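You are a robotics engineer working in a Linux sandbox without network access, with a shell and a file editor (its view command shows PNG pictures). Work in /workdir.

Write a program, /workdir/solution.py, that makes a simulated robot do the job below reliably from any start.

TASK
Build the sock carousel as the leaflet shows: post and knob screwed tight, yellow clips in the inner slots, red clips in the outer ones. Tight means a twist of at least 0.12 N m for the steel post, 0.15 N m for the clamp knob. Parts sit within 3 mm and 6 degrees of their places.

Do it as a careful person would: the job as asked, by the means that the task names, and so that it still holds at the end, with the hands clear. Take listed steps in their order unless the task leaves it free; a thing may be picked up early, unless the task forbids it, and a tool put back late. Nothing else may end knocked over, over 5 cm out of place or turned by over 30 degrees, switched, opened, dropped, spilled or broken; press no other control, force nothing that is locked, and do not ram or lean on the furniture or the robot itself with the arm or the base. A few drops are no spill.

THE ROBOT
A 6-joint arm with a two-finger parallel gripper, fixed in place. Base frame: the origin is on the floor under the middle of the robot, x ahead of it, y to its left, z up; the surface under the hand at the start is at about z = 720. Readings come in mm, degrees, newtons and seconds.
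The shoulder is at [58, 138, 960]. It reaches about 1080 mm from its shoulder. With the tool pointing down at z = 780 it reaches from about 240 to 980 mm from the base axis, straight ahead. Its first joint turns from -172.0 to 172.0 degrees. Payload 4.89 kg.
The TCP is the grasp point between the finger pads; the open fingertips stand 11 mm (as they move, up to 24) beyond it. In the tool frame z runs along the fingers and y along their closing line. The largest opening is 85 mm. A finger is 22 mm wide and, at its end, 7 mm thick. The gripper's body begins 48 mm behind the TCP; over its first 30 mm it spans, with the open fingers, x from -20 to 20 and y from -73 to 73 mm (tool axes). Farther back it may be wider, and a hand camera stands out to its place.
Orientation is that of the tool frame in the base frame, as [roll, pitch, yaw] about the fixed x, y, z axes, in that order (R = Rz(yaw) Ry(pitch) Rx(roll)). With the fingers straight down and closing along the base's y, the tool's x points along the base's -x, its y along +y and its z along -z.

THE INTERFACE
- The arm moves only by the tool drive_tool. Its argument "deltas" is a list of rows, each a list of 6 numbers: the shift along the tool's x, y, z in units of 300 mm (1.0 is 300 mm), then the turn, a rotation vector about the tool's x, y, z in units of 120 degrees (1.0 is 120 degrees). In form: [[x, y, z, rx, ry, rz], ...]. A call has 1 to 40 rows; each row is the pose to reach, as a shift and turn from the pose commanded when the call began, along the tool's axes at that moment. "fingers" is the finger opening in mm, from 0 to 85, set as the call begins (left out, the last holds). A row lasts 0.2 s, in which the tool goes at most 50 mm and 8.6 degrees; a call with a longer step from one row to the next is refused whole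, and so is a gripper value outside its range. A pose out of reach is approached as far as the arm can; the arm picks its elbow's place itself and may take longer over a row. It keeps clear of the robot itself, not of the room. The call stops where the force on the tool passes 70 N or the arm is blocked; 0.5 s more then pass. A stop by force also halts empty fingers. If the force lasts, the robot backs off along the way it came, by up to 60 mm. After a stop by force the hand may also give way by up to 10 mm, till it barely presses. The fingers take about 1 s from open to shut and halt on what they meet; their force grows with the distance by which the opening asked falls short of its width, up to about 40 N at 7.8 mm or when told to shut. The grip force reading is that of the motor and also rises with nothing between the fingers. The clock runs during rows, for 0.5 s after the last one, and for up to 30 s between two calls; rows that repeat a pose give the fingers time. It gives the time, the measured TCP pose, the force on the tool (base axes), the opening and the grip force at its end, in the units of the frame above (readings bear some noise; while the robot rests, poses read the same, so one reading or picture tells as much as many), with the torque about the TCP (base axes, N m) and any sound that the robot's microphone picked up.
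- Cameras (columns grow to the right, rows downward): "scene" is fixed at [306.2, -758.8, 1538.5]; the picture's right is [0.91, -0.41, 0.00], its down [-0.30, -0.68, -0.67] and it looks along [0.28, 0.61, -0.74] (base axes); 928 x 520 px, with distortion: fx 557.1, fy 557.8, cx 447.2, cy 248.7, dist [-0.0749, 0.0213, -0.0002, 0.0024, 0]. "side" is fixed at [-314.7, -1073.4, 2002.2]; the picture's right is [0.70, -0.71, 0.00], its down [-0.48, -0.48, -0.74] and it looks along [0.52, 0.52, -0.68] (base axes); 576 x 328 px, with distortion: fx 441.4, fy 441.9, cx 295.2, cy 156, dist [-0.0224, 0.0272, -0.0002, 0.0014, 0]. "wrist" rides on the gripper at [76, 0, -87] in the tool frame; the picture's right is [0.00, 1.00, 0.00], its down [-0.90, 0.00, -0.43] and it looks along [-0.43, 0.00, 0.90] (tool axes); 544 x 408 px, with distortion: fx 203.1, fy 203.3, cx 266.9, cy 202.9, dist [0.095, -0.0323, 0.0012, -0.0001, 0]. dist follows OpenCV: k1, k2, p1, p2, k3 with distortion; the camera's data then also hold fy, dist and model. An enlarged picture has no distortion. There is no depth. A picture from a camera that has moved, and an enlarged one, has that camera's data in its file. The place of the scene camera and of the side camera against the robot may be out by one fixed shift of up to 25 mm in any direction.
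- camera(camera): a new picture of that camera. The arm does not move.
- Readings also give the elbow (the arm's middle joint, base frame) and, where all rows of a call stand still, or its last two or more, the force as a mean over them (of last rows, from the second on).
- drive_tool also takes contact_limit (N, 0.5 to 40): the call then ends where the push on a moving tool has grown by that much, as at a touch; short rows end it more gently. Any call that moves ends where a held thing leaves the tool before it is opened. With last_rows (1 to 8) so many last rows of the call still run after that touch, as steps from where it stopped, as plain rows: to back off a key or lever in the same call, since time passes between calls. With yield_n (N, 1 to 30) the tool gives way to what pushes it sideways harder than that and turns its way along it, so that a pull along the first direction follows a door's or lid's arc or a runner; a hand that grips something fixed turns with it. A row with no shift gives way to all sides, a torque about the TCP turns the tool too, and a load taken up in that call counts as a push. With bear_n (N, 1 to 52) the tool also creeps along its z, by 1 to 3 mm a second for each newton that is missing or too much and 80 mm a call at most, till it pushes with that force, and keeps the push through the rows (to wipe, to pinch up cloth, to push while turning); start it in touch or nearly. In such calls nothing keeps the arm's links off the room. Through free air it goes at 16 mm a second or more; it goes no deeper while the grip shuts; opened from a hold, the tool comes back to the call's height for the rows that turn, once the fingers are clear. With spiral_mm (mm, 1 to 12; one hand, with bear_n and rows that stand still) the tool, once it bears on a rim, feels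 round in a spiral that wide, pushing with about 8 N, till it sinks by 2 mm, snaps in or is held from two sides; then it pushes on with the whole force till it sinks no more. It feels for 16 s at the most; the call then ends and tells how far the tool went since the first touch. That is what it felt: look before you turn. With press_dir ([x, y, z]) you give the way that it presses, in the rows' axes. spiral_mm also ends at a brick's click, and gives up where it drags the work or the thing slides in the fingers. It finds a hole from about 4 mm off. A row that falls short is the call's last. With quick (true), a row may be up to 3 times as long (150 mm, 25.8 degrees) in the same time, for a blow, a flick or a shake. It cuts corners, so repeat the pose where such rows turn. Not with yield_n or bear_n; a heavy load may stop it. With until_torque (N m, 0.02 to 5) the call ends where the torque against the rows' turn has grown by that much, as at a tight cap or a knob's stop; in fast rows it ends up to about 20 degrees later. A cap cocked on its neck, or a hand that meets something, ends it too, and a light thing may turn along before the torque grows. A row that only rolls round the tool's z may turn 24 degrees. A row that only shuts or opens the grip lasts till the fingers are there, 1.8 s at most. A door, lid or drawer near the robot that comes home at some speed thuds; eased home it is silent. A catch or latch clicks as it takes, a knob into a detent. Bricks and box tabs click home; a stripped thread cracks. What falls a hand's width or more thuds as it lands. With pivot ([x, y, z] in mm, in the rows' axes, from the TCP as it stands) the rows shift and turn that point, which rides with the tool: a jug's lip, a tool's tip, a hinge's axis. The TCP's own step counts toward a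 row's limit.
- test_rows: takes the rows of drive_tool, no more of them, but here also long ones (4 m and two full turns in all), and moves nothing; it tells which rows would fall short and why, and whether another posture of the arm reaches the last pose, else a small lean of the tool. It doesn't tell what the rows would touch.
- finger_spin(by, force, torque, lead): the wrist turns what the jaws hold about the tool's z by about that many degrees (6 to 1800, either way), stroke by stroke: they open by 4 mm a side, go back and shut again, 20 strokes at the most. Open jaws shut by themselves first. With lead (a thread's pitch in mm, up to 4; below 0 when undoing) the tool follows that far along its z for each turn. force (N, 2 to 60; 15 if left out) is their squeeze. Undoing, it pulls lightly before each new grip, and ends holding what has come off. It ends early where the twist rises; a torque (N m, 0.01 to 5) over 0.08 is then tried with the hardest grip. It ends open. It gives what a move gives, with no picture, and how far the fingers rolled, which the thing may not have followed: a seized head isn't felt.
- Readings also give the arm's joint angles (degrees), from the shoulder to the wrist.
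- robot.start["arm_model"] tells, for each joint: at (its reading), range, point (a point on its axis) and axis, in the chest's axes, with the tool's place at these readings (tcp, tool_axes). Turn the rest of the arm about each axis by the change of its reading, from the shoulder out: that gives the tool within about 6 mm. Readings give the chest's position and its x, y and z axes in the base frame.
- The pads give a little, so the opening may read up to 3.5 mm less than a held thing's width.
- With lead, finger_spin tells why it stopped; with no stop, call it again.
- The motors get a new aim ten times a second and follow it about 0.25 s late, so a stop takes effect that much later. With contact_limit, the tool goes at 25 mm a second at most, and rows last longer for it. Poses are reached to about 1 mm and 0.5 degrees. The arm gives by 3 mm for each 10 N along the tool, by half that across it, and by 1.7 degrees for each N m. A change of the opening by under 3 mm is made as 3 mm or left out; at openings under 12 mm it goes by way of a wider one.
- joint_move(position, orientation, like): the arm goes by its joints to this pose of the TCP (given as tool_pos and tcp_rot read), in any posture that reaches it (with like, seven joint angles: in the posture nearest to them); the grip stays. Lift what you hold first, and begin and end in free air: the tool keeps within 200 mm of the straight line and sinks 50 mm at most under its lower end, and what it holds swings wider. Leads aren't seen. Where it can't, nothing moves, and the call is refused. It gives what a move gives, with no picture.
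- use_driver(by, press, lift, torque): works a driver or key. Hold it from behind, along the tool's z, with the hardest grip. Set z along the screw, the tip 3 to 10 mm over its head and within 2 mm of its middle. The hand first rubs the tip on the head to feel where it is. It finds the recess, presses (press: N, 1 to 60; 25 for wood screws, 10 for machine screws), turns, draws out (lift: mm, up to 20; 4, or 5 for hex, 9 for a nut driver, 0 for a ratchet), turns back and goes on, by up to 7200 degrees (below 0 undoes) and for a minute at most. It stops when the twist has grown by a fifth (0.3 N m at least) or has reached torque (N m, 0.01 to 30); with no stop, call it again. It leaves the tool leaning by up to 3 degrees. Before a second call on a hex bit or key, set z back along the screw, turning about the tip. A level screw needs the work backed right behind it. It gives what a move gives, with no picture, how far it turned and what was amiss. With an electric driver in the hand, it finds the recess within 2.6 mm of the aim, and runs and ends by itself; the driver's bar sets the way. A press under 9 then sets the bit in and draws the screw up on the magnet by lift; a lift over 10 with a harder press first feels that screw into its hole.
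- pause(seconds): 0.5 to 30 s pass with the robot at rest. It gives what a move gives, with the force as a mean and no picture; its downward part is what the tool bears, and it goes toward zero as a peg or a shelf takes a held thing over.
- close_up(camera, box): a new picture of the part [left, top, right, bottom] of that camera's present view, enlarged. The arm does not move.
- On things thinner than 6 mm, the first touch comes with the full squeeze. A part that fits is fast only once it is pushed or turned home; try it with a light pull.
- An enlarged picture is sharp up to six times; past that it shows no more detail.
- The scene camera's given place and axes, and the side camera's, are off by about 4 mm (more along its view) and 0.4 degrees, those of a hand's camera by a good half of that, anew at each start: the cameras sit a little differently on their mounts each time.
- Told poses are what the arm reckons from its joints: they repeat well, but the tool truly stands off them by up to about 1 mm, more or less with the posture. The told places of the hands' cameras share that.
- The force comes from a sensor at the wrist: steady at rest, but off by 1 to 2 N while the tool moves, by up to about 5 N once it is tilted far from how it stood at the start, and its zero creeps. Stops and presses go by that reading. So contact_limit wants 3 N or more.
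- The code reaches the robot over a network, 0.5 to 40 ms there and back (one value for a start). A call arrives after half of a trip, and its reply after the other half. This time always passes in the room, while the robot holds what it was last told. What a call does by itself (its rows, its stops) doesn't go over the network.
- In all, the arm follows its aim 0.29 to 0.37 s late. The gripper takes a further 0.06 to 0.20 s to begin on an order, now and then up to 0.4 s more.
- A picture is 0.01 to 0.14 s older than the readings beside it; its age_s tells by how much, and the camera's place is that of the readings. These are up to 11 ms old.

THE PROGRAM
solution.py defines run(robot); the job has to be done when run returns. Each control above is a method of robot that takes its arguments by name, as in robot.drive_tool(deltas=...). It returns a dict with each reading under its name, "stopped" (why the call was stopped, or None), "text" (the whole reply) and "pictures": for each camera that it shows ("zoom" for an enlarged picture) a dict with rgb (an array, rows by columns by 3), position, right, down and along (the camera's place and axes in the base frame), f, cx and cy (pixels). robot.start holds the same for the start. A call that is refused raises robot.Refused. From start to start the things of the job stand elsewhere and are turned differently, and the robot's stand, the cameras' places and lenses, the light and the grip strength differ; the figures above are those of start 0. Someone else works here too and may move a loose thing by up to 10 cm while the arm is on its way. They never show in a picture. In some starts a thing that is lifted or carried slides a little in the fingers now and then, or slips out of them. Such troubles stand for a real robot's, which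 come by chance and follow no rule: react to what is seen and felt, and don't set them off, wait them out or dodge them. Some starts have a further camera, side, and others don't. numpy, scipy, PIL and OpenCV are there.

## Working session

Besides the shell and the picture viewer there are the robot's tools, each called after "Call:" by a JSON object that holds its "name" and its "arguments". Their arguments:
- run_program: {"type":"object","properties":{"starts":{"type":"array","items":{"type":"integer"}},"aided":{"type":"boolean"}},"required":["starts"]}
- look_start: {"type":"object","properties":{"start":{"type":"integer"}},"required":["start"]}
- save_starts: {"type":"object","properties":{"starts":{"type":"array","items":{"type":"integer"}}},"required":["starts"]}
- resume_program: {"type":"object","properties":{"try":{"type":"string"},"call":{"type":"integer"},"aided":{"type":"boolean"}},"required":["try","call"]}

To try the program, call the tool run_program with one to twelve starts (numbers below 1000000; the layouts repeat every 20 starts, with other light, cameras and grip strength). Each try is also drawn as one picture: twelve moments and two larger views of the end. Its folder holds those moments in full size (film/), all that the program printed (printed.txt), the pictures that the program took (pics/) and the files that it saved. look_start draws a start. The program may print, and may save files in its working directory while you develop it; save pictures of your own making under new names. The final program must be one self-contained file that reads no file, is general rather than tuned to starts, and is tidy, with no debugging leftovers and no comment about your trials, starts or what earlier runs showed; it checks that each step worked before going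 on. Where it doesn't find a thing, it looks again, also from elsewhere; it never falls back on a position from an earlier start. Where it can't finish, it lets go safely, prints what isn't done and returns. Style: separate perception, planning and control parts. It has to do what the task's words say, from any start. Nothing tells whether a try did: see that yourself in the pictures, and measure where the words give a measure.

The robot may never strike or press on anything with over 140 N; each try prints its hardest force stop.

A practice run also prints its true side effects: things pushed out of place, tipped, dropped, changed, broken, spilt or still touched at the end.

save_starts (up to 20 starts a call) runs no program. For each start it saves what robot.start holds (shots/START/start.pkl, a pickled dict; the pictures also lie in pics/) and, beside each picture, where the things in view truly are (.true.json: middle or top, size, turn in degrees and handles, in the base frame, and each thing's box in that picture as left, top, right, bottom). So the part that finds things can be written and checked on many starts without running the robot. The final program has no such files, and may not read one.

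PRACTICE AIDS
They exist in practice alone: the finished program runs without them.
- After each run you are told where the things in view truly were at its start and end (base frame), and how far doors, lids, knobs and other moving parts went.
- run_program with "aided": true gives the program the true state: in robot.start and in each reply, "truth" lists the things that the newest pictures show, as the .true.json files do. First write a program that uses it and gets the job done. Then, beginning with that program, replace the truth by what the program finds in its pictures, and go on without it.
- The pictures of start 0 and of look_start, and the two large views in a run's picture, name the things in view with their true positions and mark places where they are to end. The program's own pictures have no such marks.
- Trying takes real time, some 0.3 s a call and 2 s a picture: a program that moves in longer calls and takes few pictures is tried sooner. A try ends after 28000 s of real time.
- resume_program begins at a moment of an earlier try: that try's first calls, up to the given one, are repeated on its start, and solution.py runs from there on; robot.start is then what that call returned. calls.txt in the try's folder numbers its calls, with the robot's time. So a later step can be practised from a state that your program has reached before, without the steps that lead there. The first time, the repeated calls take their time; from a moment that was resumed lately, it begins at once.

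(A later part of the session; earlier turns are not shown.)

Call:
{"name": "run_program", "arguments": {"starts": [182,183,184,185,186,187,188,189,190,191,192,193]}}

```text
start 182: the program ran to its end; ended at 926 s after 480 calls; force stops 0; side effects: none; picture: runs/040_start182/film.png
truly, at the start (base frame, mm): carousel foot middle [623.0, -214.0, 738.0], turned 88.0 degrees; pocketed hub middle [472.0, -125.0, 736.0], turned -127.0 degrees; white carousel arm middle [431.0, 194.0, 753.0], turned -47.0 degrees; white carousel arm middle [829.0, 114.0, 726.0], turned 117.0 degrees; white carousel arm middle [723.0, -45.0, 726.0], turned -104.0 degrees; white carousel arm middle [594.0, 240.0, 736.0], turned 120.0 degrees; white carousel arm middle [598.0, -33.0, 726.0], turned -42.0 degrees; round hub cover middle [791.0, -243.0, 725.0], turned -123.0 degrees; yellow sock clip middle [433.0, -336.0, 764.0], turned -102.0 degrees; yellow sock clip middle [482.0, -347.0, 764.0], turned -102.0 degrees; yellow sock clip middle [531.0, -357.0, 764.0], turned -102.0 degrees; yellow sock clip middle [580.0, -367.0, 764.0], turned -102.0 degrees; yellow sock clip middle [629.0, -377.0, 764.0], turned -102.0 degrees; red sock clip middle [504.0, -450.0, 764.0], turned -92.0 degrees; red sock clip middle [554.0, -452.0, 764.0], turned -92.0 degrees; red sock clip middle [604.0, -454.0, 764.0], turned -92.0 degrees
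truly, at the end (base frame, mm): carousel foot middle [644.0, -118.0, 738.0], turned 87.0 degrees; pocketed hub middle [644.0, -118.0, 880.0], turned -121.0 degrees; white carousel arm middle [609.0, -37.0, 888.0], turned 113.0 degrees; white carousel arm middle [624.0, -204.0, 888.0], turned -103.0 degrees; white carousel arm middle [720.0, -164.0, 888.0], turned -31.0 degrees; white carousel arm middle [556.0, -125.0, 888.0], turned -175.0 degrees; white carousel arm middle [711.0, -61.0, 888.0], turned 40.0 degrees; round hub cover middle [644.0, -118.0, 911.0], turned -131.0 degrees; yellow sock clip middle [611.0, -40.0, 880.0], turned -67.0 degrees; yellow sock clip middle [717.0, -163.0, 880.0], turned -31.0 degrees; yellow sock clip middle [625.0, -201.0, 880.0], turned -102.0 degrees; yellow sock clip middle [559.0, -124.0, 880.0], turned -175.0 degrees; yellow sock clip middle [709.0, -63.0, 880.0], turned 41.0 degrees; red sock clip middle [612.0, -255.0, 880.0], turned -103.0 degrees; red sock clip middle [750.0, -27.0, 880.0], turned 40.0 degrees; red sock clip middle [504.0, -130.0, 880.0], turned 5.0 degrees
[480] The carousel is built.

start 183: the program ran to its end; ended at 897 s after 480 calls; force stops 0; side effects: none; picture: runs/040_start183/film.png
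truly, at the start (base frame, mm): carousel foot middle [680.0, -99.0, 738.0], turned -117.0 degrees; pocketed hub middle [590.0, 61.0, 736.0], turned -150.0 degrees; white carousel arm middle [462.0, 203.0, 726.0], turned 76.0 degrees; white carousel arm middle [566.0, 314.0, 742.0], turned 102.0 degrees; white carousel arm middle [680.0, 328.0, 735.0], turned 77.0 degrees; white carousel arm middle [761.0, 113.0, 726.0], turned 167.0 degrees; white carousel arm middle [759.0, 317.0, 736.0], turned 118.0 degrees; round hub cover middle [695.0, -247.0, 725.0], turned -11.0 degrees; yellow sock clip middle [544.0, -321.0, 764.0], turned -92.0 degrees; yellow sock clip middle [594.0, -323.0, 764.0], turned -92.0 degrees; yellow sock clip middle [644.0, -325.0, 764.0], turned -92.0 degrees; yellow sock clip middle [694.0, -326.0, 764.0], turned -92.0 degrees; yellow sock clip middle [744.0, -328.0, 764.0], turned -92.0 degrees; red sock clip middle [595.0, -412.0, 764.0], turned -89.0 degrees; red sock clip middle [645.0, -412.0, 764.0], turned -89.0 degrees; red sock clip middle [695.0, -411.0, 764.0], turned -89.0 degrees
truly, at the end (base frame, mm): carousel foot middle [680.0, -99.0, 738.0], turned -118.0 degrees; pocketed hub middle [680.0, -99.0, 880.0], turned 177.0 degrees; white carousel arm middle [763.0, -131.0, 888.0], turned -21.0 degrees; white carousel arm middle [676.0, -188.0, 888.0], turned -93.0 degrees; white carousel arm middle [735.0, -30.0, 888.0], turned 51.0 degrees; white carousel arm middle [632.0, -25.0, 888.0], turned 123.0 degrees; white carousel arm middle [595.0, -123.0, 888.0], turned -165.0 degrees; round hub cover middle [680.0, -99.0, 911.0], turned 86.0 degrees; yellow sock clip middle [676.0, -184.0, 880.0], turned -93.0 degrees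; yellow sock clip middle [633.0, -28.0, 880.0], turned -58.0 degrees; yellow sock clip middle [760.0, -130.0, 880.0], turned -21.0 degrees; yellow sock clip middle [733.0, -33.0, 880.0], turned -128.0 degrees; yellow sock clip middle [598.0, -122.0, 880.0], turned 15.0 degrees; red sock clip middle [673.0, -240.0, 880.0], turned -92.0 degrees; red sock clip middle [545.0, -136.0, 880.0], turned 15.0 degrees; red sock clip middle [811.0, -150.0, 880.0], turned -21.0 degrees
[222] SOUND heard: thud
[223] Trying again, since the cover has left the fingers.
[480] The carousel is built.

start 184: the program ran to its end; ended at 781 s after 415 calls; force stops 0; side effects: none; picture: runs/040_start184/film.png
truly, at the start (base frame, mm): carousel foot middle [758.0, -163.0, 738.0], turned 66.0 degrees; pocketed hub middle [577.0, 103.0, 736.0], turned 80.0 degrees; white carousel arm middle [563.0, 9.0, 726.0], turned 2.0 degrees; white carousel arm middle [741.0, 6.0, 726.0], turned -10.0 degrees; white carousel arm middle [764.0, 279.0, 742.0], turned -82.0 degrees; white carousel arm middle [539.0, 274.0, 741.0], turned 69.0 degrees; white carousel arm middle [870.0, 127.0, 726.0], turned 85.0 degrees; round hub cover middle [608.0, -209.0, 725.0], turned -11.0 degrees; yellow sock clip middle [571.0, -335.0, 764.0], turned -88.0 degrees; yellow sock clip middle [621.0, -333.0, 764.0], turned -88.0 degrees; yellow sock clip middle [671.0, -331.0, 764.0], turned -88.0 degrees; yellow sock clip middle [721.0, -329.0, 764.0], turned -88.0 degrees; yellow sock clip middle [771.0, -327.0, 764.0], turned -88.0 degrees; red sock clip middle [569.0, -400.0, 764.0], turned -91.0 degrees; red sock clip middle [619.0, -401.0, 764.0], turned -91.0 degrees;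 red sock clip middle [669.0, -402.0, 764.0], turned -91.0 degrees
truly, at the end (base frame, mm): carousel foot middle [705.0, -120.0, 738.0], turned 66.0 degrees; pocketed hub middle [705.0, -121.0, 880.0], turned 30.0 degrees; white carousel arm middle [764.0, -54.0, 888.0], turned 48.0 degrees; white carousel arm middle [786.0, -156.0, 888.0], turned -24.0 degrees; white carousel arm middle [660.0, -44.0, 888.0], turned 120.0 degrees; white carousel arm middle [619.0, -140.0, 888.0], turned -168.0 degrees; white carousel arm middle [696.0, -208.0, 888.0], turned -96.0 degrees; round hub cover middle [706.0, -120.0, 911.0], turned -6.0 degrees; yellow sock clip middle [697.0, -204.0, 880.0], turned -96.0 degrees; yellow sock clip middle [762.0, -58.0, 880.0], turned 48.0 degrees; yellow sock clip middle [622.0, -138.0, 880.0], turned -168.0 degrees; yellow sock clip middle [783.0, -154.0, 880.0], turned 159.0 degrees; yellow sock clip middle [663.0, -47.0, 880.0], turned -60.0 degrees; red sock clip middle [691.0, -259.0, 880.0], turned -96.0 degrees; red sock clip middle [798.0, -16.0, 880.0], turned 49.0 degrees; red sock clip middle [568.0, -151.0, 880.0], turned 12.0 degrees
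[415] The carousel is built.

start 185: the program ran to its end; ended at 939 s after 462 calls; force stops 0; side effects: none; picture: runs/040_start185/film.png
truly, at the start (base frame, mm): carousel foot middle [907.0, -211.0, 738.0], turned 127.0 degrees; pocketed hub middle [725.0, -3.0, 736.0], turned -96.0 degrees; white carousel arm middle [677.0, 151.0, 742.0], turned -80.0 degrees; white carousel arm middle [730.0, 160.0, 742.0], turned -80.0 degrees; white carousel arm middle [934.0, -22.0, 726.0], turned -162.0 degrees; white carousel arm middle [824.0, 209.0, 741.0], turned -96.0 degrees; white carousel arm middle [989.0, 218.0, 726.0], turned 47.0 degrees; round hub cover middle [986.0, -360.0, 725.0], turned -174.0 degrees; yellow sock clip middle [592.0, -357.0, 764.0], turned -95.0 degrees; yellow sock clip middle [642.0, -361.0, 764.0], turned -95.0 degrees; yellow sock clip middle [692.0, -365.0, 764.0], turned -95.0 degrees; yellow sock clip middle [742.0, -368.0, 764.0], turned -95.0 degrees; yellow sock clip middle [792.0, -372.0, 764.0], turned -95.0 degrees; red sock clip middle [594.0, -460.0, 764.0], turned -86.0 degrees; red sock clip middle [644.0, -456.0, 764.0], turned -86.0 degrees; red sock clip middle [694.0, -453.0, 764.0], turned -86.0 degrees
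truly, at the end (base frame, mm): carousel foot middle [780.0, -119.0, 738.0], turned 127.0 degrees; pocketed hub middle [779.0, -119.0, 880.0], turned -110.0 degrees; white carousel arm middle [776.0, -208.0, 888.0], turned -92.0 degrees; white carousel arm middle [834.0, -50.0, 888.0], turned 52.0 degrees; white carousel arm middle [862.0, -150.0, 888.0], turned -20.0 degrees; white carousel arm middle [730.0, -46.0, 888.0], turned 124.0 degrees; white carousel arm middle [694.0, -143.0, 888.0], turned -164.0 degrees; round hub cover middle [780.0, -119.0, 911.0], turned 174.0 degrees; yellow sock clip middle [860.0, -149.0, 880.0], turned -21.0 degrees; yellow sock clip middle [777.0, -204.0, 880.0], turned -92.0 degrees; yellow sock clip middle [832.0, -53.0, 880.0], turned 52.0 degrees; yellow sock clip middle [698.0, -142.0, 880.0], turned -164.0 degrees; yellow sock clip middle [732.0, -48.0, 880.0], turned 125.0 degrees; red sock clip middle [911.0, -169.0, 880.0], turned -21.0 degrees; red sock clip middle [867.0, -9.0, 880.0], turned 52.0 degrees; red sock clip middle [774.0, -259.0, 880.0], turned -92.0 degrees
[51] Trying again, since the cover has left the fingers.
[124] Trying again, since the hub has left the fingers.
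[462] The carousel is built.

start 186: the program ran to its end; ended at 830 s after 427 calls; force stops 0; side effects: none; picture: runs/040_start186/film.png
truly, at the start (base frame, mm): carousel foot middle [887.0, -177.0, 738.0], turned -21.0 degrees; pocketed hub middle [770.0, -331.0, 736.0], turned -175.0 degrees; white carousel arm middle [589.0, 108.0, 740.0], turned 66.0 degrees; white carousel arm middle [675.0, 191.0, 741.0], turned -103.0 degrees; white carousel arm middle [771.0, 224.0, 740.0], turned -76.0 degrees; white carousel arm middle [923.0, 26.0, 726.0], turned 102.0 degrees; white carousel arm middle [891.0, 194.0, 726.0], turned -67.0 degrees; round hub cover middle [618.0, -98.0, 725.0], turned 73.0 degrees; yellow sock clip middle [644.0, -433.0, 764.0], turned -90.0 degrees; yellow sock clip middle [694.0, -433.0, 764.0], turned -90.0 degrees; yellow sock clip middle [744.0, -432.0, 764.0], turned -90.0 degrees; yellow sock clip middle [794.0, -432.0, 764.0], turned -90.0 degrees; yellow sock clip middle [844.0, -431.0, 764.0], turned -90.0 degrees; red sock clip middle [592.0, -504.0, 764.0], turned -90.0 degrees; red sock clip middle [642.0, -504.0, 764.0], turned -90.0 degrees; red sock clip middle [692.0, -505.0, 764.0], turned -90.0 degrees
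truly, at the end (base frame, mm): carousel foot middle [750.0, -181.0, 738.0], turned -21.0 degrees; pocketed hub middle [750.0, -180.0, 880.0], turned 172.0 degrees; white carousel arm middle [737.0, -268.0, 888.0], turned -98.0 degrees; white carousel arm middle [812.0, -117.0, 888.0], turned 45.0 degrees; white carousel arm middle [709.0, -102.0, 888.0], turned 118.0 degrees; white carousel arm middle [829.0, -220.0, 888.0], turned -27.0 degrees; white carousel arm middle [662.0, -195.0, 888.0], turned -171.0 degrees; round hub cover middle [749.0, -181.0, 911.0], turned 78.0 degrees; yellow sock clip middle [737.0, -265.0, 880.0], turned -99.0 degrees; yellow sock clip middle [810.0, -119.0, 880.0], turned -134.0 degrees; yellow sock clip middle [665.0, -194.0, 880.0], turned -171.0 degrees; yellow sock clip middle [711.0, -106.0, 880.0], turned -62.0 degrees; yellow sock clip middle [825.0, -218.0, 880.0], turned -27.0 degrees; red sock clip middle [875.0, -243.0, 880.0], turned -26.0 degrees; red sock clip middle [729.0, -319.0, 880.0], turned -99.0 degrees; red sock clip middle [848.0, -80.0, 880.0], turned 46.0 degrees
[427] The carousel is built.

start 187: the program ran to its end; ended at 835 s after 434 calls; force stops 0; side effects: none; picture: runs/040_start187/film.png
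truly, at the start (base frame, mm): carousel foot middle [691.0, -170.0, 738.0], turned 81.0 degrees; pocketed hub middle [711.0, -30.0, 736.0], turned 159.0 degrees; white carousel arm middle [589.0, 35.0, 738.0], turned -93.0 degrees; white carousel arm middle [468.0, 114.0, 742.0], turned -87.0 degrees; white carousel arm middle [389.0, 58.0, 736.0], turned 126.0 degrees; white carousel arm middle [510.0, -84.0, 726.0], turned -68.0 degrees; white carousel arm middle [771.0, 201.0, 726.0], turned -53.0 degrees; round hub cover middle [685.0, -375.0, 725.0], turned -11.0 degrees; yellow sock clip middle [398.0, -351.0, 764.0], turned -90.0 degrees; yellow sock clip middle [448.0, -351.0, 764.0], turned -90.0 degrees; yellow sock clip middle [498.0, -352.0, 764.0], turned -90.0 degrees; yellow sock clip middle [548.0, -352.0, 764.0], turned -90.0 degrees; yellow sock clip middle [598.0, -352.0, 764.0], turned -90.0 degrees; red sock clip middle [516.0, -460.0, 764.0], turned -87.0 degrees; red sock clip middle [566.0, -457.0, 764.0], turned -87.0 degrees; red sock clip middle [616.0, -455.0, 764.0], turned -87.0 degrees
truly, at the end (base frame, mm): carousel foot middle [691.0, -170.0, 738.0], turned 81.0 degrees; pocketed hub middle [692.0, -170.0, 880.0], turned 173.0 degrees; white carousel arm middle [681.0, -258.0, 888.0], turned -97.0 degrees; white carousel arm middle [752.0, -105.0, 888.0], turned 47.0 degrees; white carousel arm middle [605.0, -187.0, 888.0], turned -169.0 degrees; white carousel arm middle [772.0, -207.0, 888.0], turned -25.0 degrees; white carousel arm middle [648.0, -93.0, 888.0], turned 119.0 degrees; round hub cover middle [692.0, -170.0, 911.0], turned 16.0 degrees; yellow sock clip middle [748.0, -108.0, 880.0], turned 47.0 degrees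; yellow sock clip middle [682.0, -255.0, 880.0], turned -97.0 degrees; yellow sock clip middle [608.0, -187.0, 880.0], turned 11.0 degrees; yellow sock clip middle [769.0, -206.0, 880.0], turned -25.0 degrees; yellow sock clip middle [650.0, -96.0, 880.0], turned -61.0 degrees; red sock clip middle [787.0, -67.0, 880.0], turned 47.0 degrees; red sock clip middle [675.0, -310.0, 880.0], turned -97.0 degrees; red sock clip middle [554.0, -197.0, 880.0], turned 10.0 degrees
[203] SOUND heard: thud
[204] Trying again, since the cover has left the fingers.
[434] The carousel is built.

start 188: the program ran to its end; ended at 794 s after 406 calls; force stops 0; side effects: none; picture: runs/040_start188/film.png
truly, at the start (base frame, mm): carousel foot middle [704.0, -154.0, 738.0], turned 71.0 degrees; pocketed hub middle [652.0, 21.0, 736.0], turned 56.0 degrees; white carousel arm middle [565.0, 271.0, 743.0], turned 112.0 degrees; white carousel arm middle [451.0, 188.0, 726.0], turned -97.0 degrees; white carousel arm middle [670.0, 257.0, 737.0], turned -101.0 degrees; white carousel arm middle [785.0, 49.0, 726.0], turned -29.0 degrees; white carousel arm middle [837.0, 231.0, 726.0], turned -78.0 degrees; round hub cover middle [533.0, 9.0, 725.0], turned 90.0 degrees; yellow sock clip middle [443.0, -325.0, 764.0], turned -88.0 degrees; yellow sock clip middle [493.0, -324.0, 764.0], turned -88.0 degrees; yellow sock clip middle [543.0, -322.0, 764.0], turned -88.0 degrees; yellow sock clip middle [593.0, -321.0, 764.0], turned -88.0 degrees; yellow sock clip middle [643.0, -319.0, 764.0], turned -88.0 degrees; red sock clip middle [533.0, -408.0, 764.0], turned -84.0 degrees; red sock clip middle [583.0, -403.0, 764.0], turned -84.0 degrees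; red sock clip middle [633.0, -399.0, 764.0], turned -84.0 degrees
truly, at the end (base frame, mm): carousel foot middle [703.0, -153.0, 738.0], turned 69.0 degrees; pocketed hub middle [702.0, -153.0, 880.0], turned 29.0 degrees; white carousel arm middle [659.0, -76.0, 888.0], turned 119.0 degrees; white carousel arm middle [615.0, -170.0, 888.0], turned -169.0 degrees; white carousel arm middle [762.0, -88.0, 888.0], turned 47.0 degrees; white carousel arm middle [782.0, -191.0, 888.0], turned -25.0 degrees; white carousel arm middle [691.0, -241.0, 888.0], turned -97.0 degrees; round hub cover middle [702.0, -153.0, 911.0], turned 78.0 degrees; yellow sock clip middle [692.0, -238.0, 880.0], turned -97.0 degrees; yellow sock clip middle [618.0, -170.0, 880.0], turned 11.0 degrees; yellow sock clip middle [661.0, -80.0, 880.0], turned -61.0 degrees; yellow sock clip middle [778.0, -189.0, 880.0], turned -25.0 degrees; yellow sock clip middle [760.0, -91.0, 880.0], turned -133.0 degrees; red sock clip middle [796.0, -50.0, 880.0], turned 47.0 degrees; red sock clip middle [829.0, -213.0, 880.0], turned -25.0 degrees; red sock clip middle [685.0, -292.0, 880.0], turned -96.0 degrees
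[406] The carousel is built.

start 189: the program ran to its end; ended at 1001 s after 525 calls; force stops 0; side effects: none; picture: runs/040_start189/film.png
truly, at the start (base frame, mm): carousel foot middle [764.0, -247.0, 738.0], turned 43.0 degrees; pocketed hub middle [577.0, -113.0, 736.0], turned 65.0 degrees; white carousel arm middle [771.0, -32.0, 726.0], turned 15.0 degrees; white carousel arm middle [580.0, -7.0, 726.0], turned 159.0 degrees; white carousel arm middle [894.0, 2.0, 726.0], turned -91.0 degrees; white carousel arm middle [592.0, 284.0, 726.0], turned -72.0 degrees; white carousel arm middle [832.0, 204.0, 738.0], turned 179.0 degrees; round hub cover middle [546.0, -402.0, 725.0], turned 92.0 degrees; yellow sock clip middle [624.0, -410.0, 764.0], turned -97.0 degrees; yellow sock clip middle [674.0, -416.0, 764.0], turned -97.0 degrees; yellow sock clip middle [723.0, -422.0, 764.0], turned -97.0 degrees; yellow sock clip middle [773.0, -428.0, 764.0], turned -97.0 degrees; yellow sock clip middle [823.0, -434.0, 764.0], turned -97.0 degrees; red sock clip middle [576.0, -512.0, 764.0], turned -91.0 degrees; red sock clip middle [626.0, -513.0, 764.0], turned -91.0 degrees; red sock clip middle [676.0, -513.0, 764.0], turned -91.0 degrees
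truly, at the end (base frame, mm): carousel foot middle [751.0, -47.0, 738.0], turned 43.0 degrees; pocketed hub middle [752.0, -46.0, 880.0], turned 102.0 degrees; white carousel arm middle [831.0, -84.0, 888.0], turned -25.0 degrees; white carousel arm middle [707.0, 30.0, 888.0], turned 120.0 degrees; white carousel arm middle [811.0, 19.0, 888.0], turned 48.0 degrees; white carousel arm middle [742.0, -135.0, 888.0], turned -96.0 degrees; white carousel arm middle [665.0, -65.0, 888.0], turned -168.0 degrees; round hub cover middle [751.0, -47.0, 911.0], turned 109.0 degrees; yellow sock clip middle [742.0, -132.0, 880.0], turned -96.0 degrees; yellow sock clip middle [708.0, 28.0, 880.0], turned -62.0 degrees; yellow sock clip middle [668.0, -65.0, 880.0], turned -168.0 degrees; yellow sock clip middle [809.0, 17.0, 880.0], turned 48.0 degrees; yellow sock clip middle [829.0, -83.0, 880.0], turned -27.0 degrees; red sock clip middle [736.0, -186.0, 880.0], turned -96.0 degrees; red sock clip middle [845.0, 57.0, 880.0], turned 48.0 degrees; red sock clip middle [681.0, 75.0, 880.0], turned -60.0 degrees
[377] SOUND heard: thud
[378] Trying again, since the red clip has left the fingers.
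[460] Trying again, since the red clip has left the fingers.
[525] The carousel is built.

start 190: the program ran to its end; ended at 765 s after 403 calls; force stops 0; side effects: none; picture: runs/040_start190/film.png
truly, at the start (base frame, mm): carousel foot middle [750.0, -122.0, 738.0], turned 117.0 degrees; pocketed hub middle [587.0, -103.0, 736.0], turned 145.0 degrees; white carousel arm middle [509.0, 376.0, 726.0], turned -80.0 degrees; white carousel arm middle [630.0, 291.0, 736.0], turned 116.0 degrees; white carousel arm middle [794.0, 79.0, 726.0], turned -27.0 degrees; white carousel arm middle [584.0, 57.0, 726.0], turned 162.0 degrees; white carousel arm middle [881.0, 171.0, 726.0], turned -167.0 degrees; round hub cover middle [433.0, -215.0, 725.0], turned 136.0 degrees; yellow sock clip middle [457.0, -321.0, 764.0], turned -88.0 degrees; yellow sock clip middle [507.0, -319.0, 764.0], turned -88.0 degrees; yellow sock clip middle [557.0, -318.0, 764.0], turned -88.0 degrees; yellow sock clip middle [607.0, -316.0, 764.0], turned -88.0 degrees; yellow sock clip middle [657.0, -314.0, 764.0], turned -88.0 degrees; red sock clip middle [498.0, -385.0, 764.0], turned -89.0 degrees; red sock clip middle [548.0, -384.0, 764.0], turned -89.0 degrees; red sock clip middle [598.0, -383.0, 764.0], turned -89.0 degrees
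truly, at the end (base frame, mm): carousel foot middle [720.0, -91.0, 738.0], turned 116.0 degrees; pocketed hub middle [720.0, -91.0, 880.0], turned 178.0 degrees; white carousel arm middle [774.0, -22.0, 888.0], turned 52.0 degrees; white carousel arm middle [717.0, -180.0, 888.0], turned -92.0 degrees; white carousel arm middle [803.0, -122.0, 888.0], turned -20.0 degrees; white carousel arm middle [635.0, -116.0, 888.0], turned -164.0 degrees; white carousel arm middle [670.0, -18.0, 888.0], turned 124.0 degrees; round hub cover middle [719.0, -91.0, 911.0], turned 167.0 degrees; yellow sock clip middle [718.0, -176.0, 880.0], turned -92.0 degrees; yellow sock clip middle [772.0, -25.0, 880.0], turned 53.0 degrees; yellow sock clip middle [672.0, -21.0, 880.0], turned -56.0 degrees; yellow sock clip middle [639.0, -115.0, 880.0], turned 16.0 degrees; yellow sock clip middle [801.0, -121.0, 880.0], turned -20.0 degrees; red sock clip middle [852.0, -139.0, 880.0], turned -20.0 degrees; red sock clip middle [715.0, -232.0, 880.0], turned -91.0 degrees; red sock clip middle [806.0, 20.0, 880.0], turned 53.0 degrees
[403] The carousel is built.

start 191: the program ran to its end; ended at 901 s after 466 calls; force stops 0; side effects: none; picture: runs/040_start191/film.png
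truly, at the start (base frame, mm): carousel foot middle [889.0, -157.0, 738.0], turned -94.0 degrees; pocketed hub middle [612.0, -161.0, 736.0], turned 58.0 degrees; white carousel arm middle [616.0, 129.0, 740.0], turned 51.0 degrees; white carousel arm middle [729.0, 134.0, 742.0], turned -99.0 degrees; white carousel arm middle [963.0, 95.0, 729.0], turned -13.0 degrees; white carousel arm middle [733.0, -224.0, 726.0], turned 130.0 degrees; white carousel arm middle [660.0, -35.0, 726.0], turned 169.0 degrees; round hub cover middle [850.0, -311.0, 725.0], turned -165.0 degrees; yellow sock clip middle [670.0, -404.0, 764.0], turned -93.0 degrees; yellow sock clip middle [720.0, -407.0, 764.0], turned -93.0 degrees; yellow sock clip middle [770.0, -409.0, 764.0], turned -93.0 degrees; yellow sock clip middle [820.0, -411.0, 764.0], turned -93.0 degrees; yellow sock clip middle [870.0, -413.0, 764.0], turned -93.0 degrees; red sock clip middle [583.0, -486.0, 764.0], turned -89.0 degrees; red sock clip middle [633.0, -485.0, 764.0], turned -89.0 degrees; red sock clip middle [683.0, -485.0, 764.0], turned -89.0 degrees
truly, at the end (base frame, mm): carousel foot middle [808.0, -84.0, 738.0], turned -94.0 degrees; pocketed hub middle [808.0, -84.0, 880.0], turned 116.0 degrees; white carousel arm middle [728.0, -122.0, 888.0], turned -154.0 degrees; white carousel arm middle [820.0, -172.0, 888.0], turned -82.0 degrees; white carousel arm middle [850.0, -6.0, 888.0], turned 62.0 degrees; white carousel arm middle [895.0, -100.0, 888.0], turned -10.0 degrees; white carousel arm middle [747.0, -20.0, 888.0], turned 134.0 degrees; round hub cover middle [809.0, -84.0, 911.0], turned -140.0 degrees; yellow sock clip middle [849.0, -8.0, 880.0], turned 62.0 degrees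; yellow sock clip middle [732.0, -121.0, 880.0], turned 26.0 degrees; yellow sock clip middle [750.0, -23.0, 880.0], turned -46.0 degrees; yellow sock clip middle [893.0, -100.0, 880.0], turned -10.0 degrees; yellow sock clip middle [820.0, -169.0, 880.0], turned -82.0 degrees; red sock clip middle [946.0, -108.0, 880.0], turned -10.0 degrees; red sock clip middle [875.0, 40.0, 880.0], turned 62.0 degrees; red sock clip middle [827.0, -222.0, 880.0], turned -82.0 degrees
[147] Trying again, since the arm does not go in.
[466] The carousel is built.

start 192: the program ran to its end; ended at 1053 s after 545 calls; force stops 0; side effects: none; picture: runs/040_start192/film.png
truly, at the start (base frame, mm): carousel foot middle [664.0, -207.0, 738.0], turned 90.0 degrees; pocketed hub middle [584.0, 45.0, 736.0], turned -1.0 degrees; white carousel arm middle [811.0, 242.0, 726.0], turned 95.0 degrees; white carousel arm middle [570.0, 262.0, 742.0], turned -74.0 degrees; white carousel arm middle [752.0, -36.0, 726.0], turned 48.0 degrees; white carousel arm middle [659.0, 154.0, 738.0], turned -76.0 degrees; white carousel arm middle [725.0, 325.0, 734.0], turned 110.0 degrees; round hub cover middle [812.0, -330.0, 725.0], turned 115.0 degrees; yellow sock clip middle [526.0, -322.0, 764.0], turned -92.0 degrees; yellow sock clip middle [576.0, -324.0, 764.0], turned -92.0 degrees; yellow sock clip middle [626.0, -326.0, 764.0], turned -92.0 degrees; yellow sock clip middle [676.0, -328.0, 764.0], turned -92.0 degrees; yellow sock clip middle [726.0, -329.0, 764.0], turned -92.0 degrees; red sock clip middle [521.0, -392.0, 764.0], turned -90.0 degrees; red sock clip middle [571.0, -392.0, 764.0], turned -90.0 degrees; red sock clip middle [621.0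, -392.0, 764.0], turned -90.0 degrees
truly, at the end (base frame, mm): carousel foot middle [691.0, -74.0, 738.0], turned 90.0 degrees; pocketed hub middle [691.0, -74.0, 880.0], turned -48.0 degrees; white carousel arm middle [758.0, -16.0, 888.0], turned 41.0 degrees; white carousel arm middle [656.0, 7.0, 888.0], turned 114.0 degrees; white carousel arm middle [768.0, -119.0, 888.0], turned -31.0 degrees; white carousel arm middle [672.0, -160.0, 888.0], turned -103.0 degrees; white carousel arm middle [603.0, -83.0, 888.0], turned -175.0 degrees; round hub cover middle [691.0, -75.0, 911.0], turned 106.0 degrees; yellow sock clip middle [658.0, 3.0, 880.0], turned 112.0 degrees; yellow sock clip middle [756.0, -18.0, 880.0], turned -141.0 degrees; yellow sock clip middle [673.0, -157.0, 880.0], turned 74.0 degrees; yellow sock clip middle [607.0, -83.0, 880.0], turned -177.0 degrees; yellow sock clip middle [765.0, -118.0, 880.0], turned 149.0 degrees; red sock clip middle [660.0, -211.0, 880.0], turned -103.0 degrees; red sock clip middle [635.0, 55.0, 880.0], turned -66.0 degrees; red sock clip middle [797.0, 18.0, 880.0], turned 40.0 degrees
[114] SOUND heard: thud
[115] Trying again, since the arm has left the fingers.
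[167] SOUND heard: thud
[168] Trying again, since the arm has left the fingers.
[240] SOUND heard: thud
[241] Trying again, since the arm has left the fingers.
[545] The carousel is built.

start 193: the program ran to its end; ended at 793 s after 421 calls; force stops 0; side effects: none; picture: runs/040_start193/film.png
truly, at the start (base frame, mm): carousel foot middle [683.0, -144.0, 738.0], turned 93.0 degrees; pocketed hub middle [821.0, -239.0, 736.0], turned 22.0 degrees; white carousel arm middle [562.0, 86.0, 726.0], turned -75.0 degrees; white carousel arm middle [634.0, 63.0, 726.0], turned 98.0 degrees; white carousel arm middle [789.0, 172.0, 742.0], turned -96.0 degrees; white carousel arm middle [971.0, 114.0, 729.0], turned -5.0 degrees; white carousel arm middle [937.0, 248.0, 730.0], turned 59.0 degrees; round hub cover middle [819.0, 20.0, 725.0], turned -164.0 degrees; yellow sock clip middle [683.0, -343.0, 764.0], turned -95.0 degrees; yellow sock clip middle [733.0, -347.0, 764.0], turned -95.0 degrees; yellow sock clip middle [783.0, -352.0, 764.0], turned -95.0 degrees; yellow sock clip middle [833.0, -356.0, 764.0], turned -95.0 degrees; yellow sock clip middle [883.0, -361.0, 764.0], turned -95.0 degrees; red sock clip middle [571.0, -443.0, 764.0], turned -89.0 degrees; red sock clip middle [621.0, -442.0, 764.0], turned -89.0 degrees; red sock clip middle [671.0, -442.0, 764.0], turned -89.0 degrees
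truly, at the end (base frame, mm): carousel foot middle [683.0, -145.0, 738.0], turned 94.0 degrees; pocketed hub middle [683.0, -145.0, 880.0], turned 29.0 degrees; white carousel arm middle [672.0, -232.0, 888.0], turned -97.0 degrees; white carousel arm middle [763.0, -182.0, 888.0], turned -25.0 degrees; white carousel arm middle [744.0, -80.0, 888.0], turned 47.0 degrees; white carousel arm middle [641.0, -67.0, 888.0], turned 119.0 degrees; white carousel arm middle [596.0, -161.0, 888.0], turned -170.0 degrees; round hub cover middle [683.0, -144.0, 911.0], turned -72.0 degrees; yellow sock clip middle [761.0, -181.0, 880.0], turned 155.0 degrees; yellow sock clip middle [642.0, -70.0, 880.0], turned -62.0 degrees; yellow sock clip middle [600.0, -160.0, 880.0], turned 10.0 degrees; yellow sock clip middle [672.0, -228.0, 880.0], turned -98.0 degrees; yellow sock clip middle [742.0, -83.0, 880.0], turned 46.0 degrees; red sock clip middle [780.0, -42.0, 880.0], turned 46.0 degrees; red sock clip middle [616.0, -22.0, 880.0], turned -61.0 degrees; red sock clip middle [810.0, -205.0, 880.0], turned -26.0 degrees
[421] The carousel is built.
```

```bash
cd /workdir && cp -r src src_040 && cat /tmp/ks.py; for s in 182 183 184 185 186 187 188 189 190 191 192 193; do echo "== $s"; grep -i -E "tighten|twist|torque" runs/040_start$s/log.txt | cut -c1-170 | head -8; done
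```

```text
import glob,re,sys
R=[]
for d in sorted(sum((glob.glob('/workdir/runs/'+p) for p in sys.argv[1:]),[])):
    L=open(d+'/log.txt').read().split('\n')
    for i,l in enumerate(L):
        if 'held knob sup' in l and 'fitted cover' in L[i+1]:
            rest=[x for x in L[i+2:i+8] if 'stop:' not in x]
            m=re.search(r'move err \[([^\]]*)\]',rest[0])
            if m:
                sp=[re.search(r'SPIRAL \[([^\]]*)\]',x) for x in rest[1:3]]; sp=[s.group(1).split()[2] for s in sp if s]
                R.append((round(float(m.group(1).split()[2])-2,1),*sp))
print(sorted(R))
== 182
[101 213s]    TIGHTEN 0.34 calls 6
[327 640s]    TIGHTEN 0.30 calls 6
== 183
[102 205s]    TIGHTEN 0.29 calls 5
[335 637s]    TIGHTEN 0.29 calls 11
== 184
[99 200s]    TIGHTEN 0.35 calls 7
[274 516s]    TIGHTEN 0.31 calls 5
== 185
[116 248s]    TIGHTEN 0.48 calls 5
[281 566s]    SPIRAL [-0.4  0.9 -2.4] [ 5.2 -5.   8. ] time_s: 565.9 tool_pos: [768.3, -114.1, 953.2] tcp_rot: [-179.1, 30.6, 160.5] ft_force: [5.2, -5.0, 8.0] mean force
[320 662s]    TIGHTEN 0.33 calls 6
== 186
[114 230s]    TIGHTEN 0.31 calls 6
[286 562s]    TIGHTEN 0.30 calls 5
== 187
[85 192s]    TIGHTEN 0.32 calls 4
[294 580s]    TIGHTEN 0.30 calls 6
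== 188
[74 166s]    TIGHTEN 0.29 calls 6
[266 526s]    TIGHTEN 0.31 calls 7
== 189
[93 187s]    TIGHTEN 0.31 calls 14
[284 523s]    TIGHTEN 0.29 calls 6
[502 948s]    SPIRAL [-0.7 -2.6 -1. ] [ 4.6 -2.1  7. ] time_s: 947.5 tool_pos: [870.2, -123.8, 989.9] tcp_rot: [-179.4, 57.0, -113.8] ft_force: [4.6, -2.1, 7.0] mean forc
[509 973s]    SPIRAL [ 1.  -2.2 -0.8] [2.2 0.  8.1] time_s: 972.6 tool_pos: [871.5, -124.2, 990.1] tcp_rot: [179.3, 56.0, -115.6] ft_force: [2.2, 0.0, 8.1] mean force: [2
[516 990s]    SPIRAL [ -0.6   0.4 -63.6] [ 3.1 -1.5  2.7] time_s: 989.6 tool_pos: [869.1, -121.9, 927.7] tcp_rot: [-178.6, 55.6, -114.7] ft_force: [3.1, -1.5, 2.7] mean f
== 190
[85 182s]    TIGHTEN 0.31 calls 6
[261 499s]    TIGHTEN 0.29 calls 7
== 191
[98 227s]    TIGHTEN 0.29 calls 5
[324 629s]    TIGHTEN 0.29 calls 6
== 192
[88 187s]    TIGHTEN 0.36 calls 5
[388 744s]    TIGHTEN 0.32 calls 6
== 193
[96 203s]    TIGHTEN 0.31 calls 12
[276 529s]    TIGHTEN 0.29 calls 10
```

```bash
cd /workdir && cat src/g_job.py
```

```text
# ======================================================================================
# The job
# ======================================================================================
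Joint = collections.namedtuple("Joint", "bearer rise thread play aside push")
Joint.__doc__ = """How a part goes in: on what, how deep, how much of that is thread, how far short it may come to
rest, how far to one side it waits while its place is looked at, and the force that ends the push."""
JOINTS = {POST: Joint(FOOT, 12, 5, 8, 35, 5), HUB: Joint(POST, 64, 0, 3, 38, 8), ARM: Joint(HUB, 26, 0, 3.5, 20, 3.5),
          COVER: Joint(POST, 22, 0, 3.5, 36, 6), KNOB: Joint(COVER, 12, 7.5, 9, 25, 5),
          YELLOW_CLIP: Joint(ARM, 64, 0, 8, 14, 5), RED_CLIP: Joint(ARM, 64, 0, 8, 14, 5)}
TIGHT, AMPLE = {POST: 0.12, KNOB: 0.15}, 0.29       # N m: the twist that is asked for, and the one aimed at
TAPS = sorted(itertools.product(1.6 * np.arange(-2, 4), (0, 1.6, -1.6)),     # spots at which an arm's peg is tried
              key=lambda spot: np.hypot(spot[0] - 0.6, 1.5 * spot[1]))
STROKE = 162.0                                      # the last joint turns from minus to plus this angle


class Job:
    """The steps of the leaflet, each checked before the next."""
    MOST_IN_A_ROW, MOST_TROUBLES = 7, 30

    def __init__(self, robot):
        self.hand, self.world = Hand(robot, Lens()), World(Reach(robot.start))
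        self.mover = Mover(self.hand, self.world)
        self.scout = Scout(self.mover)
        self.tight, self.inspected = set(), False

    def steps_left(self):
        """What is still to be done, as names and calls."""
        steps = [] if self.world.all(FOOT) else [("find the parts", self.scout.first_survey)]
        for shape, count in PARTS.items():
            missing = count - len(self.world.all(shape, fitted=True))
            steps += missing * [(f"fit the {shape.name}", functools.partial(self.fit_part, shape))]
            if shape in (POST, KNOB) and shape not in self.tight:
                steps.append((f"screw the {shape.name} tight", functools.partial(self.screw, shape)))
        return steps + ([] if self.inspected else [("check the carousel", self.inspect)])

    def work(self):
        """Takes the steps in turn; after a trouble it looks the table over and tries again."""
        in_a_row = troubles = 0
        while self.steps_left() and in_a_row < self.MOST_IN_A_ROW and troubles < self.MOST_TROUBLES:
            try:
                if in_a_row and self.world.all(FOOT):
                    self.recover(in_a_row)
                self.steps_left()[0][1]()
                in_a_row = 0
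            except Trouble as trouble:
                in_a_row, troubles = in_a_row + 1, troubles + 1
                print(f"Trying again, since {trouble}.")

    def recover(self, in_a_row):
        """Finds everything anew; a part that is not on the table may be in its place after all."""
        if in_a_row > 2:
            self.mover.rise()
        if self.mover.holds() and in_a_row > 1:
            self.put_down()
        self.scout.survey()
        shape = next((shape for shape in PARTS if len(self.world.all(shape, fitted=True)) < PARTS[shape]), None)
        if shape and not self.mover.held and (in_a_row > 2 or len(self.world.all(shape)) < PARTS[shape]):
            places = {tuple(goal.p.round()): goal for goal in self.goals(shape)}
            for goal in places.values():
                self.accept(shape, goal)

    def inspect(self):
        amiss = self.scout.inspect()
        for thing in amiss:
            self.world.things.remove(thing)
        if amiss:
            raise Trouble(f"a {amiss[0].shape.name} is no longer in its place")
        self.inspected = True

    def finish(self):
        """Leaves the hand empty and clear of everything, and tells how the job stands."""
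        with contextlib.suppress(Trouble):
            if self.mover.holds():
                self.put_down()
        with contextlib.suppress(Trouble):
            self.mover.withdraw()
        left = collections.Counter(name for name, _ in self.steps_left())
        print("Not done: " + ", ".join(f"{name} ({count})" for name, count in left.items()) if left
              else "The carousel is built.")

    # ---------------------------------------------------------------- fitting one part
    def goals(self, shape):
        """The poses in which a part can go onto the carousel as it stands."""
        world = self.world
        if shape is ARM:
            goals = [world.all(HUB, fitted=True)[0].pose @ pocket for pocket in POCKETS]
        elif shape in CLIP_SLOTS:
            goals = [arm.pose @ upright(CLIP_SLOTS[shape] * X, turn)
                     for arm in world.all(ARM, fitted=True) for turn in (0, 180)]
        else:
            bearer = (world.all(POST, fitted=True) or world.all(FOOT))[0]
            axis = bearer.pose(bearer.shape.corners[:, 2].max() * Z) * (1, 1, 0)
            height = world.level + {POST: POST_SEAT, HUB: HUB_SEAT, COVER: COVER_SEAT, KNOB: KNOB_SEAT}[shape]
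            ahead = world.reach.roll(Pose(axis + height * Z, pointing_down(0)))
            goals = [upright(axis + height * Z, ahead + yaw) for yaw in range(0, 360, shape.period or 15)]
        taken = [thing.pose.p for thing in world.all(shape, fitted=True)]
        return [goal for goal in goals if all(np.linalg.norm(goal.p - p) > 11 for p in taken)]

    def fit_part(self, shape):
        world = self.world
        if shape is POST and not self.mover.held:
            self.make_room([])
            for thing in world.all(COVER) + world.all(KNOB):
                if world.is_overshadowed(thing) and self.pick_up(thing):
                    self.put_down(world.spare_pose(thing, self.mover.in_hand, self.mover.grip.width))
        for _ in range(5):
            route = None if self.mover.held else self.fetch(shape)
            if route and not route.final:
                self.put_down(route.goal)
            elif self.mover.grip.fits and self.seat(shape):
                return
            else:
                self.put_down()
        raise Trouble(f"the {shape.name} can't be gripped the right way")

    def fetch(self, shape):
        """Picks up a loose part by a grip that suits its next stop; looks closer or makes room if there is none."""
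        foot = self.world.all(FOOT)[0]
        loose = sorted(self.world.all(shape, fitted=False),
                       key=lambda thing: np.linalg.norm(thing.marks - foot.middle, axis=1).min())
        for remedy, anyhow in ((None, False), (self.scout.sight_all, False), (self.make_room, False), (None, True)):
            if remedy:
                remedy(loose)
            for thing in loose:
                if route := self.pick_up(thing, anyhow):
                    return route
        raise Trouble(f"no {shape.name} can be picked up")

    def pick_up(self, thing, anyhow=False):
        """Gives the route for which the thing is now held, or None if there is none."""
        world, mover, views = self.world, self.mover, []
        for _ in range(4):
            planned = thing.pose
            route = world.route(thing, self.goals(thing.shape), JOINTS[thing.shape].rise, anyhow)
            if route is None:
                break
            mover.travel(planned @ route.grip.tool @ Pose(-HOVER * Z), route.opening)
            views = self.scout.sight(thing, views)
            tool = thing.pose @ route.grip.tool
            if (max(tool.apart(planned @ route.grip.tool)) < 7
                    and world.obstacles(thing).clearance(tool, route.opening) > 0):
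                mover.take(thing, route.grip, tool)
                world.things.remove(thing)
                if thing.shape is POST:
                    world.doubted.append(Thing(POST, thing.pose))
                self.hand.move(self.hand.tool.shifted(LIFT * Z), step=20)
                mover.check_hold()
                self.scout.sight_in_hand()
                return route
        return None

    def put_down(self, planned=None):
        """Sets the thing in hand down as planned or, failing that, as its grip allows."""
        hand, mover, world, thing = self.hand, self.mover, self.world, self.mover.held
        pose = planned and world.fitting([planned], mover.in_hand, mover.grip.width, 0)
        if pose is None:
            world.shunned.append((thing.shape, mover.grip))
            pose = world.spare_pose(thing, mover.in_hand, mover.grip.width)
        if pose is None:
            raise Trouble(f"there is no place to set the {thing.shape.name} down")
        mover.travel(pose.shifted(40 * Z) @ mover.in_hand.inv())
        self.scout.sight_in_hand()
        hand.move(pose.shifted(12 * Z) @ mover.in_hand.inv())
        hand.move(pose.shifted(-2.5 * Z) @ mover.in_hand.inv(), step=2, contact_limit=3)
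        mover.check_hold()
        thing.pose = mover.held_pose
        mover.let_go()
        world.things.append(thing)

    def seat(self, shape):
        """Puts the part in hand into its place, lets go and checks it; False if its grip does not allow that."""
        for attempt in range(4):
            goal = self.line_up(shape)
            if goal is None:
                return False
            if self.insert(shape, goal, feel=shape.is_round or shape in CLIP_SLOTS and attempt > 0):
                released = self.mover.held_pose
                self.mover.let_go()
                if shape is ARM and released.p[2] > goal.p[2] + JOINTS[ARM].play:
                    self.press_home(released, goal)
                if not self.accept(shape, goal):
                    raise Trouble(f"the {shape.name} is not seen in its place")
                return True
        raise Trouble(f"the {shape.name} does not go in")

    def line_up(self, shape):
        """Holds the part beside its place and measures both in one picture; gives its goal as it is seen."""
        world, mover, joint, goal = self.world, self.mover, JOINTS[shape], None
        for _ in range(3):
            believed = mover.in_hand
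            goal = world.fitting(self.goals(shape), believed, mover.grip.width, joint.rise)
            if goal is None:
                break
            bearer = min(world.all(joint.bearer, fitted=True), key=lambda thing: np.linalg.norm(thing.middle - goal.p))
            mouth = goal((joint.rise + shape.corners[:, 2].min()) * Z)
            marks = bearer.cloud[np.linalg.norm(bearer.cloud - mouth, axis=1) < 35]
            marks = bearer.marks if shape is POST else marks
            above = goal @ Pose((joint.rise + 24) * Z) @ believed.inv()
            beside = world.waiting_pose(above, joint.aside, marks, shape, believed, self.hand.gap)
            if beside is None:
                return None
            mover.travel(beside)
            self.scout.sight_joint(bearer, marks)
            goal = min(self.goals(shape), key=lambda other: sum(other.apart(goal)))
            if max(believed.apart(mover.in_hand)) < 5:
                break
        return goal

    def insert(self, shape, goal, feel):
        """Pushes the part in, or draws it back if it does not go; tells whether the hand is done with it.

        An arm would swing in the fingers if it were rubbed about on the hub, so its peg taps for the pocket;
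        a peg that wedges is left there, as drawing it back would lift the hub.
        """
        hand, mover, joint, axis = self.hand, self.mover, JOINTS[shape], goal.R[:, 2]
        plane = axes_from(axis, np.cross(axis, hand.tool.R[:, 0]))

        def tool_at(height, spot=(0, 0)):
            return goal.shifted(plane @ (*spot, height)) @ mover.in_hand.inv()

        def short():
            return (mover.held_pose.p - goal.p) @ axis

        def is_at_mouth():
            return mover.holds() and abs(short() - joint.rise) < 5

        def press(spot):
            ends = [hand.tool.shifted(2.5 * axis * is_at_mouth())]
            ends += [tool_at(height, spot) for height in (joint.rise + 3, joint.rise - 4, -2)]
            legs = [hand.line(end, step, start) for start, end, step in zip(ends, ends[1:], (3, 1, 5))]
            hand.follow(sum(legs, ends[:1]) + ends[-1:], contact_limit=joint.push)

        hand.move(tool_at(joint.rise + 14), tool_at(joint.rise + 9), step=15)
        for number, spot in enumerate(TAPS if shape is ARM else TAPS[:1]):
            if is_at_mouth() if number else mover.holds():
                press(spot)
        if mover.holds() and joint.play < short() < joint.rise - 5:
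            hand.move(hand.tool.shifted(-(short() + 3) * axis), step=3, contact_limit=10, yield_n=2)
        elif feel and is_at_mouth() and joint.play < short():
            hand.feel_in(-axis, 3, 9)
        if not mover.holds():
            return True
        is_in = -8 < short() < joint.play
        if shape is ARM and -8 < short() < joint.rise - 5:
            is_in = (self.scout.sight_in_hand(floor=goal.p[2] - 9) and short() < joint.rise - 8
                     and np.linalg.norm((mover.held_pose.p - goal.p)[:2]) < 8 and mover.held_pose.tilt < 18)
        if not is_in:
            hand.move(hand.tool.shifted((joint.rise + 24 - short()) * axis), step=15)
        return is_in or not mover.holds()

    def press_home(self, released, goal):
        """Presses an arm that stands too high down by its root, with the shut fingertips."""
        hand, reach = self.hand, self.world.reach
        tool = reach.rolled(Pose(goal(2 * X) + finger_tip(0) * Z, pointing_down(0)), reach.roll(hand.tool))
        with self.world.including(Thing(ARM, released)):
            self.mover.travel(tool.shifted(HOVER * Z), 0)
        hand.move(tool.shifted(35 * Z))
        for force in (8, 20):
            hand.move(tool.shifted(-2 * Z), step=3, contact_limit=force)
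            if is_home := hand.tool.p[2] < tool.p[2] + JOINTS[ARM].play:
                break
        self.mover.back_off()
        hand.set_fingers(50)
        if not is_home:
            raise Trouble("the arm's peg does not go home")

    def accept(self, shape, goal):
        """Takes a part as fitted if it is seen at its goal; tells whether it is."""
        thing = Thing(shape, goal.shifted(JOINTS[shape].thread * Z))
        with self.world.including(thing):
            fit = self.scout.confirm(thing)
        if fit is not None:
            thing.fitted, thing.pose = True, upright(goal.p, fit.pose.yaw) if shape is ARM else thing.pose
            self.world.things.append(thing)
            if shape is HUB:
                self.scout.find_turn([self.hand.view(thing.marks)])
        return fit is not None

    # ---------------------------------------------------------------- screwing
    def screw(self, shape):
        """Runs the post or the knob down its thread, stroke by stroke, and tightens it."""
        hand, mover, reach = self.hand, self.mover, self.world.reach
        thing = self.world.all(shape, fitted=True)[0]
        width, height = (22, POST_LENGTH + PALM + 2) if shape is POST else (33, 3.5 + finger_tip(33))
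        seat, opening = self.world.level + (POST_SEAT if shape is POST else KNOB_SEAT), width + 9
        axes = reach.rolled(Pose(thing.pose.p + height * Z, pointing_down(0)), -STROKE).R
        mover.travel(Pose(thing.pose.p + (height + 55) * Z, axes), opening)
        self.scout.sight_crest()
        hand.move(Pose(thing.pose.p + (height + 45) * Z, axes), Pose(thing.pose.p + height * Z, axes), step=5,
                  contact_limit=4)
        for _ in range(14):
            if abs(hand.set_fingers(0) - width) > 3:
                break
            before, left = reach.roll(hand.tool), max(thing.pose.p[2] - seat, 0)
            sink = min(THREAD_LEAD * (STROKE - before) / 360, left)
            met = not hand.roll(STROKE - before, sink, 23 if left > 3.5 else 12, until_torque=0.13)
            sink *= (reach.roll(hand.tool) - before) / (STROKE - before)
            if met and left - sink > 3.5:
                hand.roll(-STROKE - reach.roll(hand.tool), -sink)
                continue
            thing.pose = thing.pose.shifted(-sink * Z)
            hand.set_fingers(opening)
            if (met or left - sink < 0.1) and self.tighten(opening) > TIGHT[shape] + 0.03:
                self.tight.add(shape)
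                break
            hand.roll(-STROKE - reach.roll(hand.tool))
        hand.set_fingers(opening)
        mover.back_off()
        if shape not in self.tight:
            raise Trouble(f"the {shape.name} does not come tight")
        thing.pose.p[2] = seat
        if shape is KNOB:
            self.scout.find_carousel_again()

    def tighten(self, opening):
        """Turns on in small steps from a fresh grip; gives the greatest twist before the fingers slid or stopped."""
        hand, most = self.hand, 0.0
        if self.world.reach.roll(hand.tool) > 90:
            hand.roll(-108)
        rest = hand.torque[2]
        hand.set_fingers(0)
        for step in range(14):
            most = max(most, hand.torque[2] - rest) if hand.roll(4, step=2, until_torque=AMPLE) else AMPLE
            if most >= AMPLE or step > 2 and most < 0.07:
                break
        hand.set_fingers(opening)
        return most

    # ---------------------------------------------------------------- moving the carousel
    def make_room(self, wanted):
        """Carries the carousel to where it is out of the wanted things' way, if there is a better place."""
        for _ in range(3):
            site, over = self.world.better_site(wanted) or (None, 0)
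            route = None if site is None else self.world.carrying_route(site)
            if route is None or not self.carry(route, site, over):
                break

    def carry(self, route, site, over):
        """Lifts the carousel to a site, or lets the bare foot skim the table; tells whether it came along at all."""
        world, mover, hand, handle = self.world, self.mover, self.hand, self.world.handle()
        mover.travel(handle.pose @ route.grip.tool @ Pose(-HOVER * Z), route.opening)
        self.scout.sight_crest()
        laden, skims = hand.force[2] - 8, handle.shape is FOOT and not over
        deeper = 3 * (handle.shape is COVER)        # its rim is low, so the tips go down to the arms
        mover.take(handle, route.grip, handle.pose.shifted(-deeper * Z) @ route.grip.tool)
        start, up, shift = hand.tool, (8 if skims else over + 14) * Z, (site - world.all(FOOT)[0].pose.p) * (1, 1, 0)
        if hand.move(start.shifted(up), step=4) and hand.force[2] < laden:
            hand.move(start.shifted(up + shift), step=5, contact_limit=15 if skims else 4)
        if hand.force[2] < laden:
            hand.move(hand.tool.shifted((start.p - hand.tool.p) * Z - 10 * Z), step=3, contact_limit=12)
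        moved = (hand.tool.p - start.p) * (1, 1, 0)
        world.move_carousel(Pose(moved))
        mover.let_go()
        self.scout.find_carousel_again()
        return np.linalg.norm(moved) > 5


def run(robot):
    job = Job(robot)
    try:
        job.work()
    finally:
        job.finish()
```

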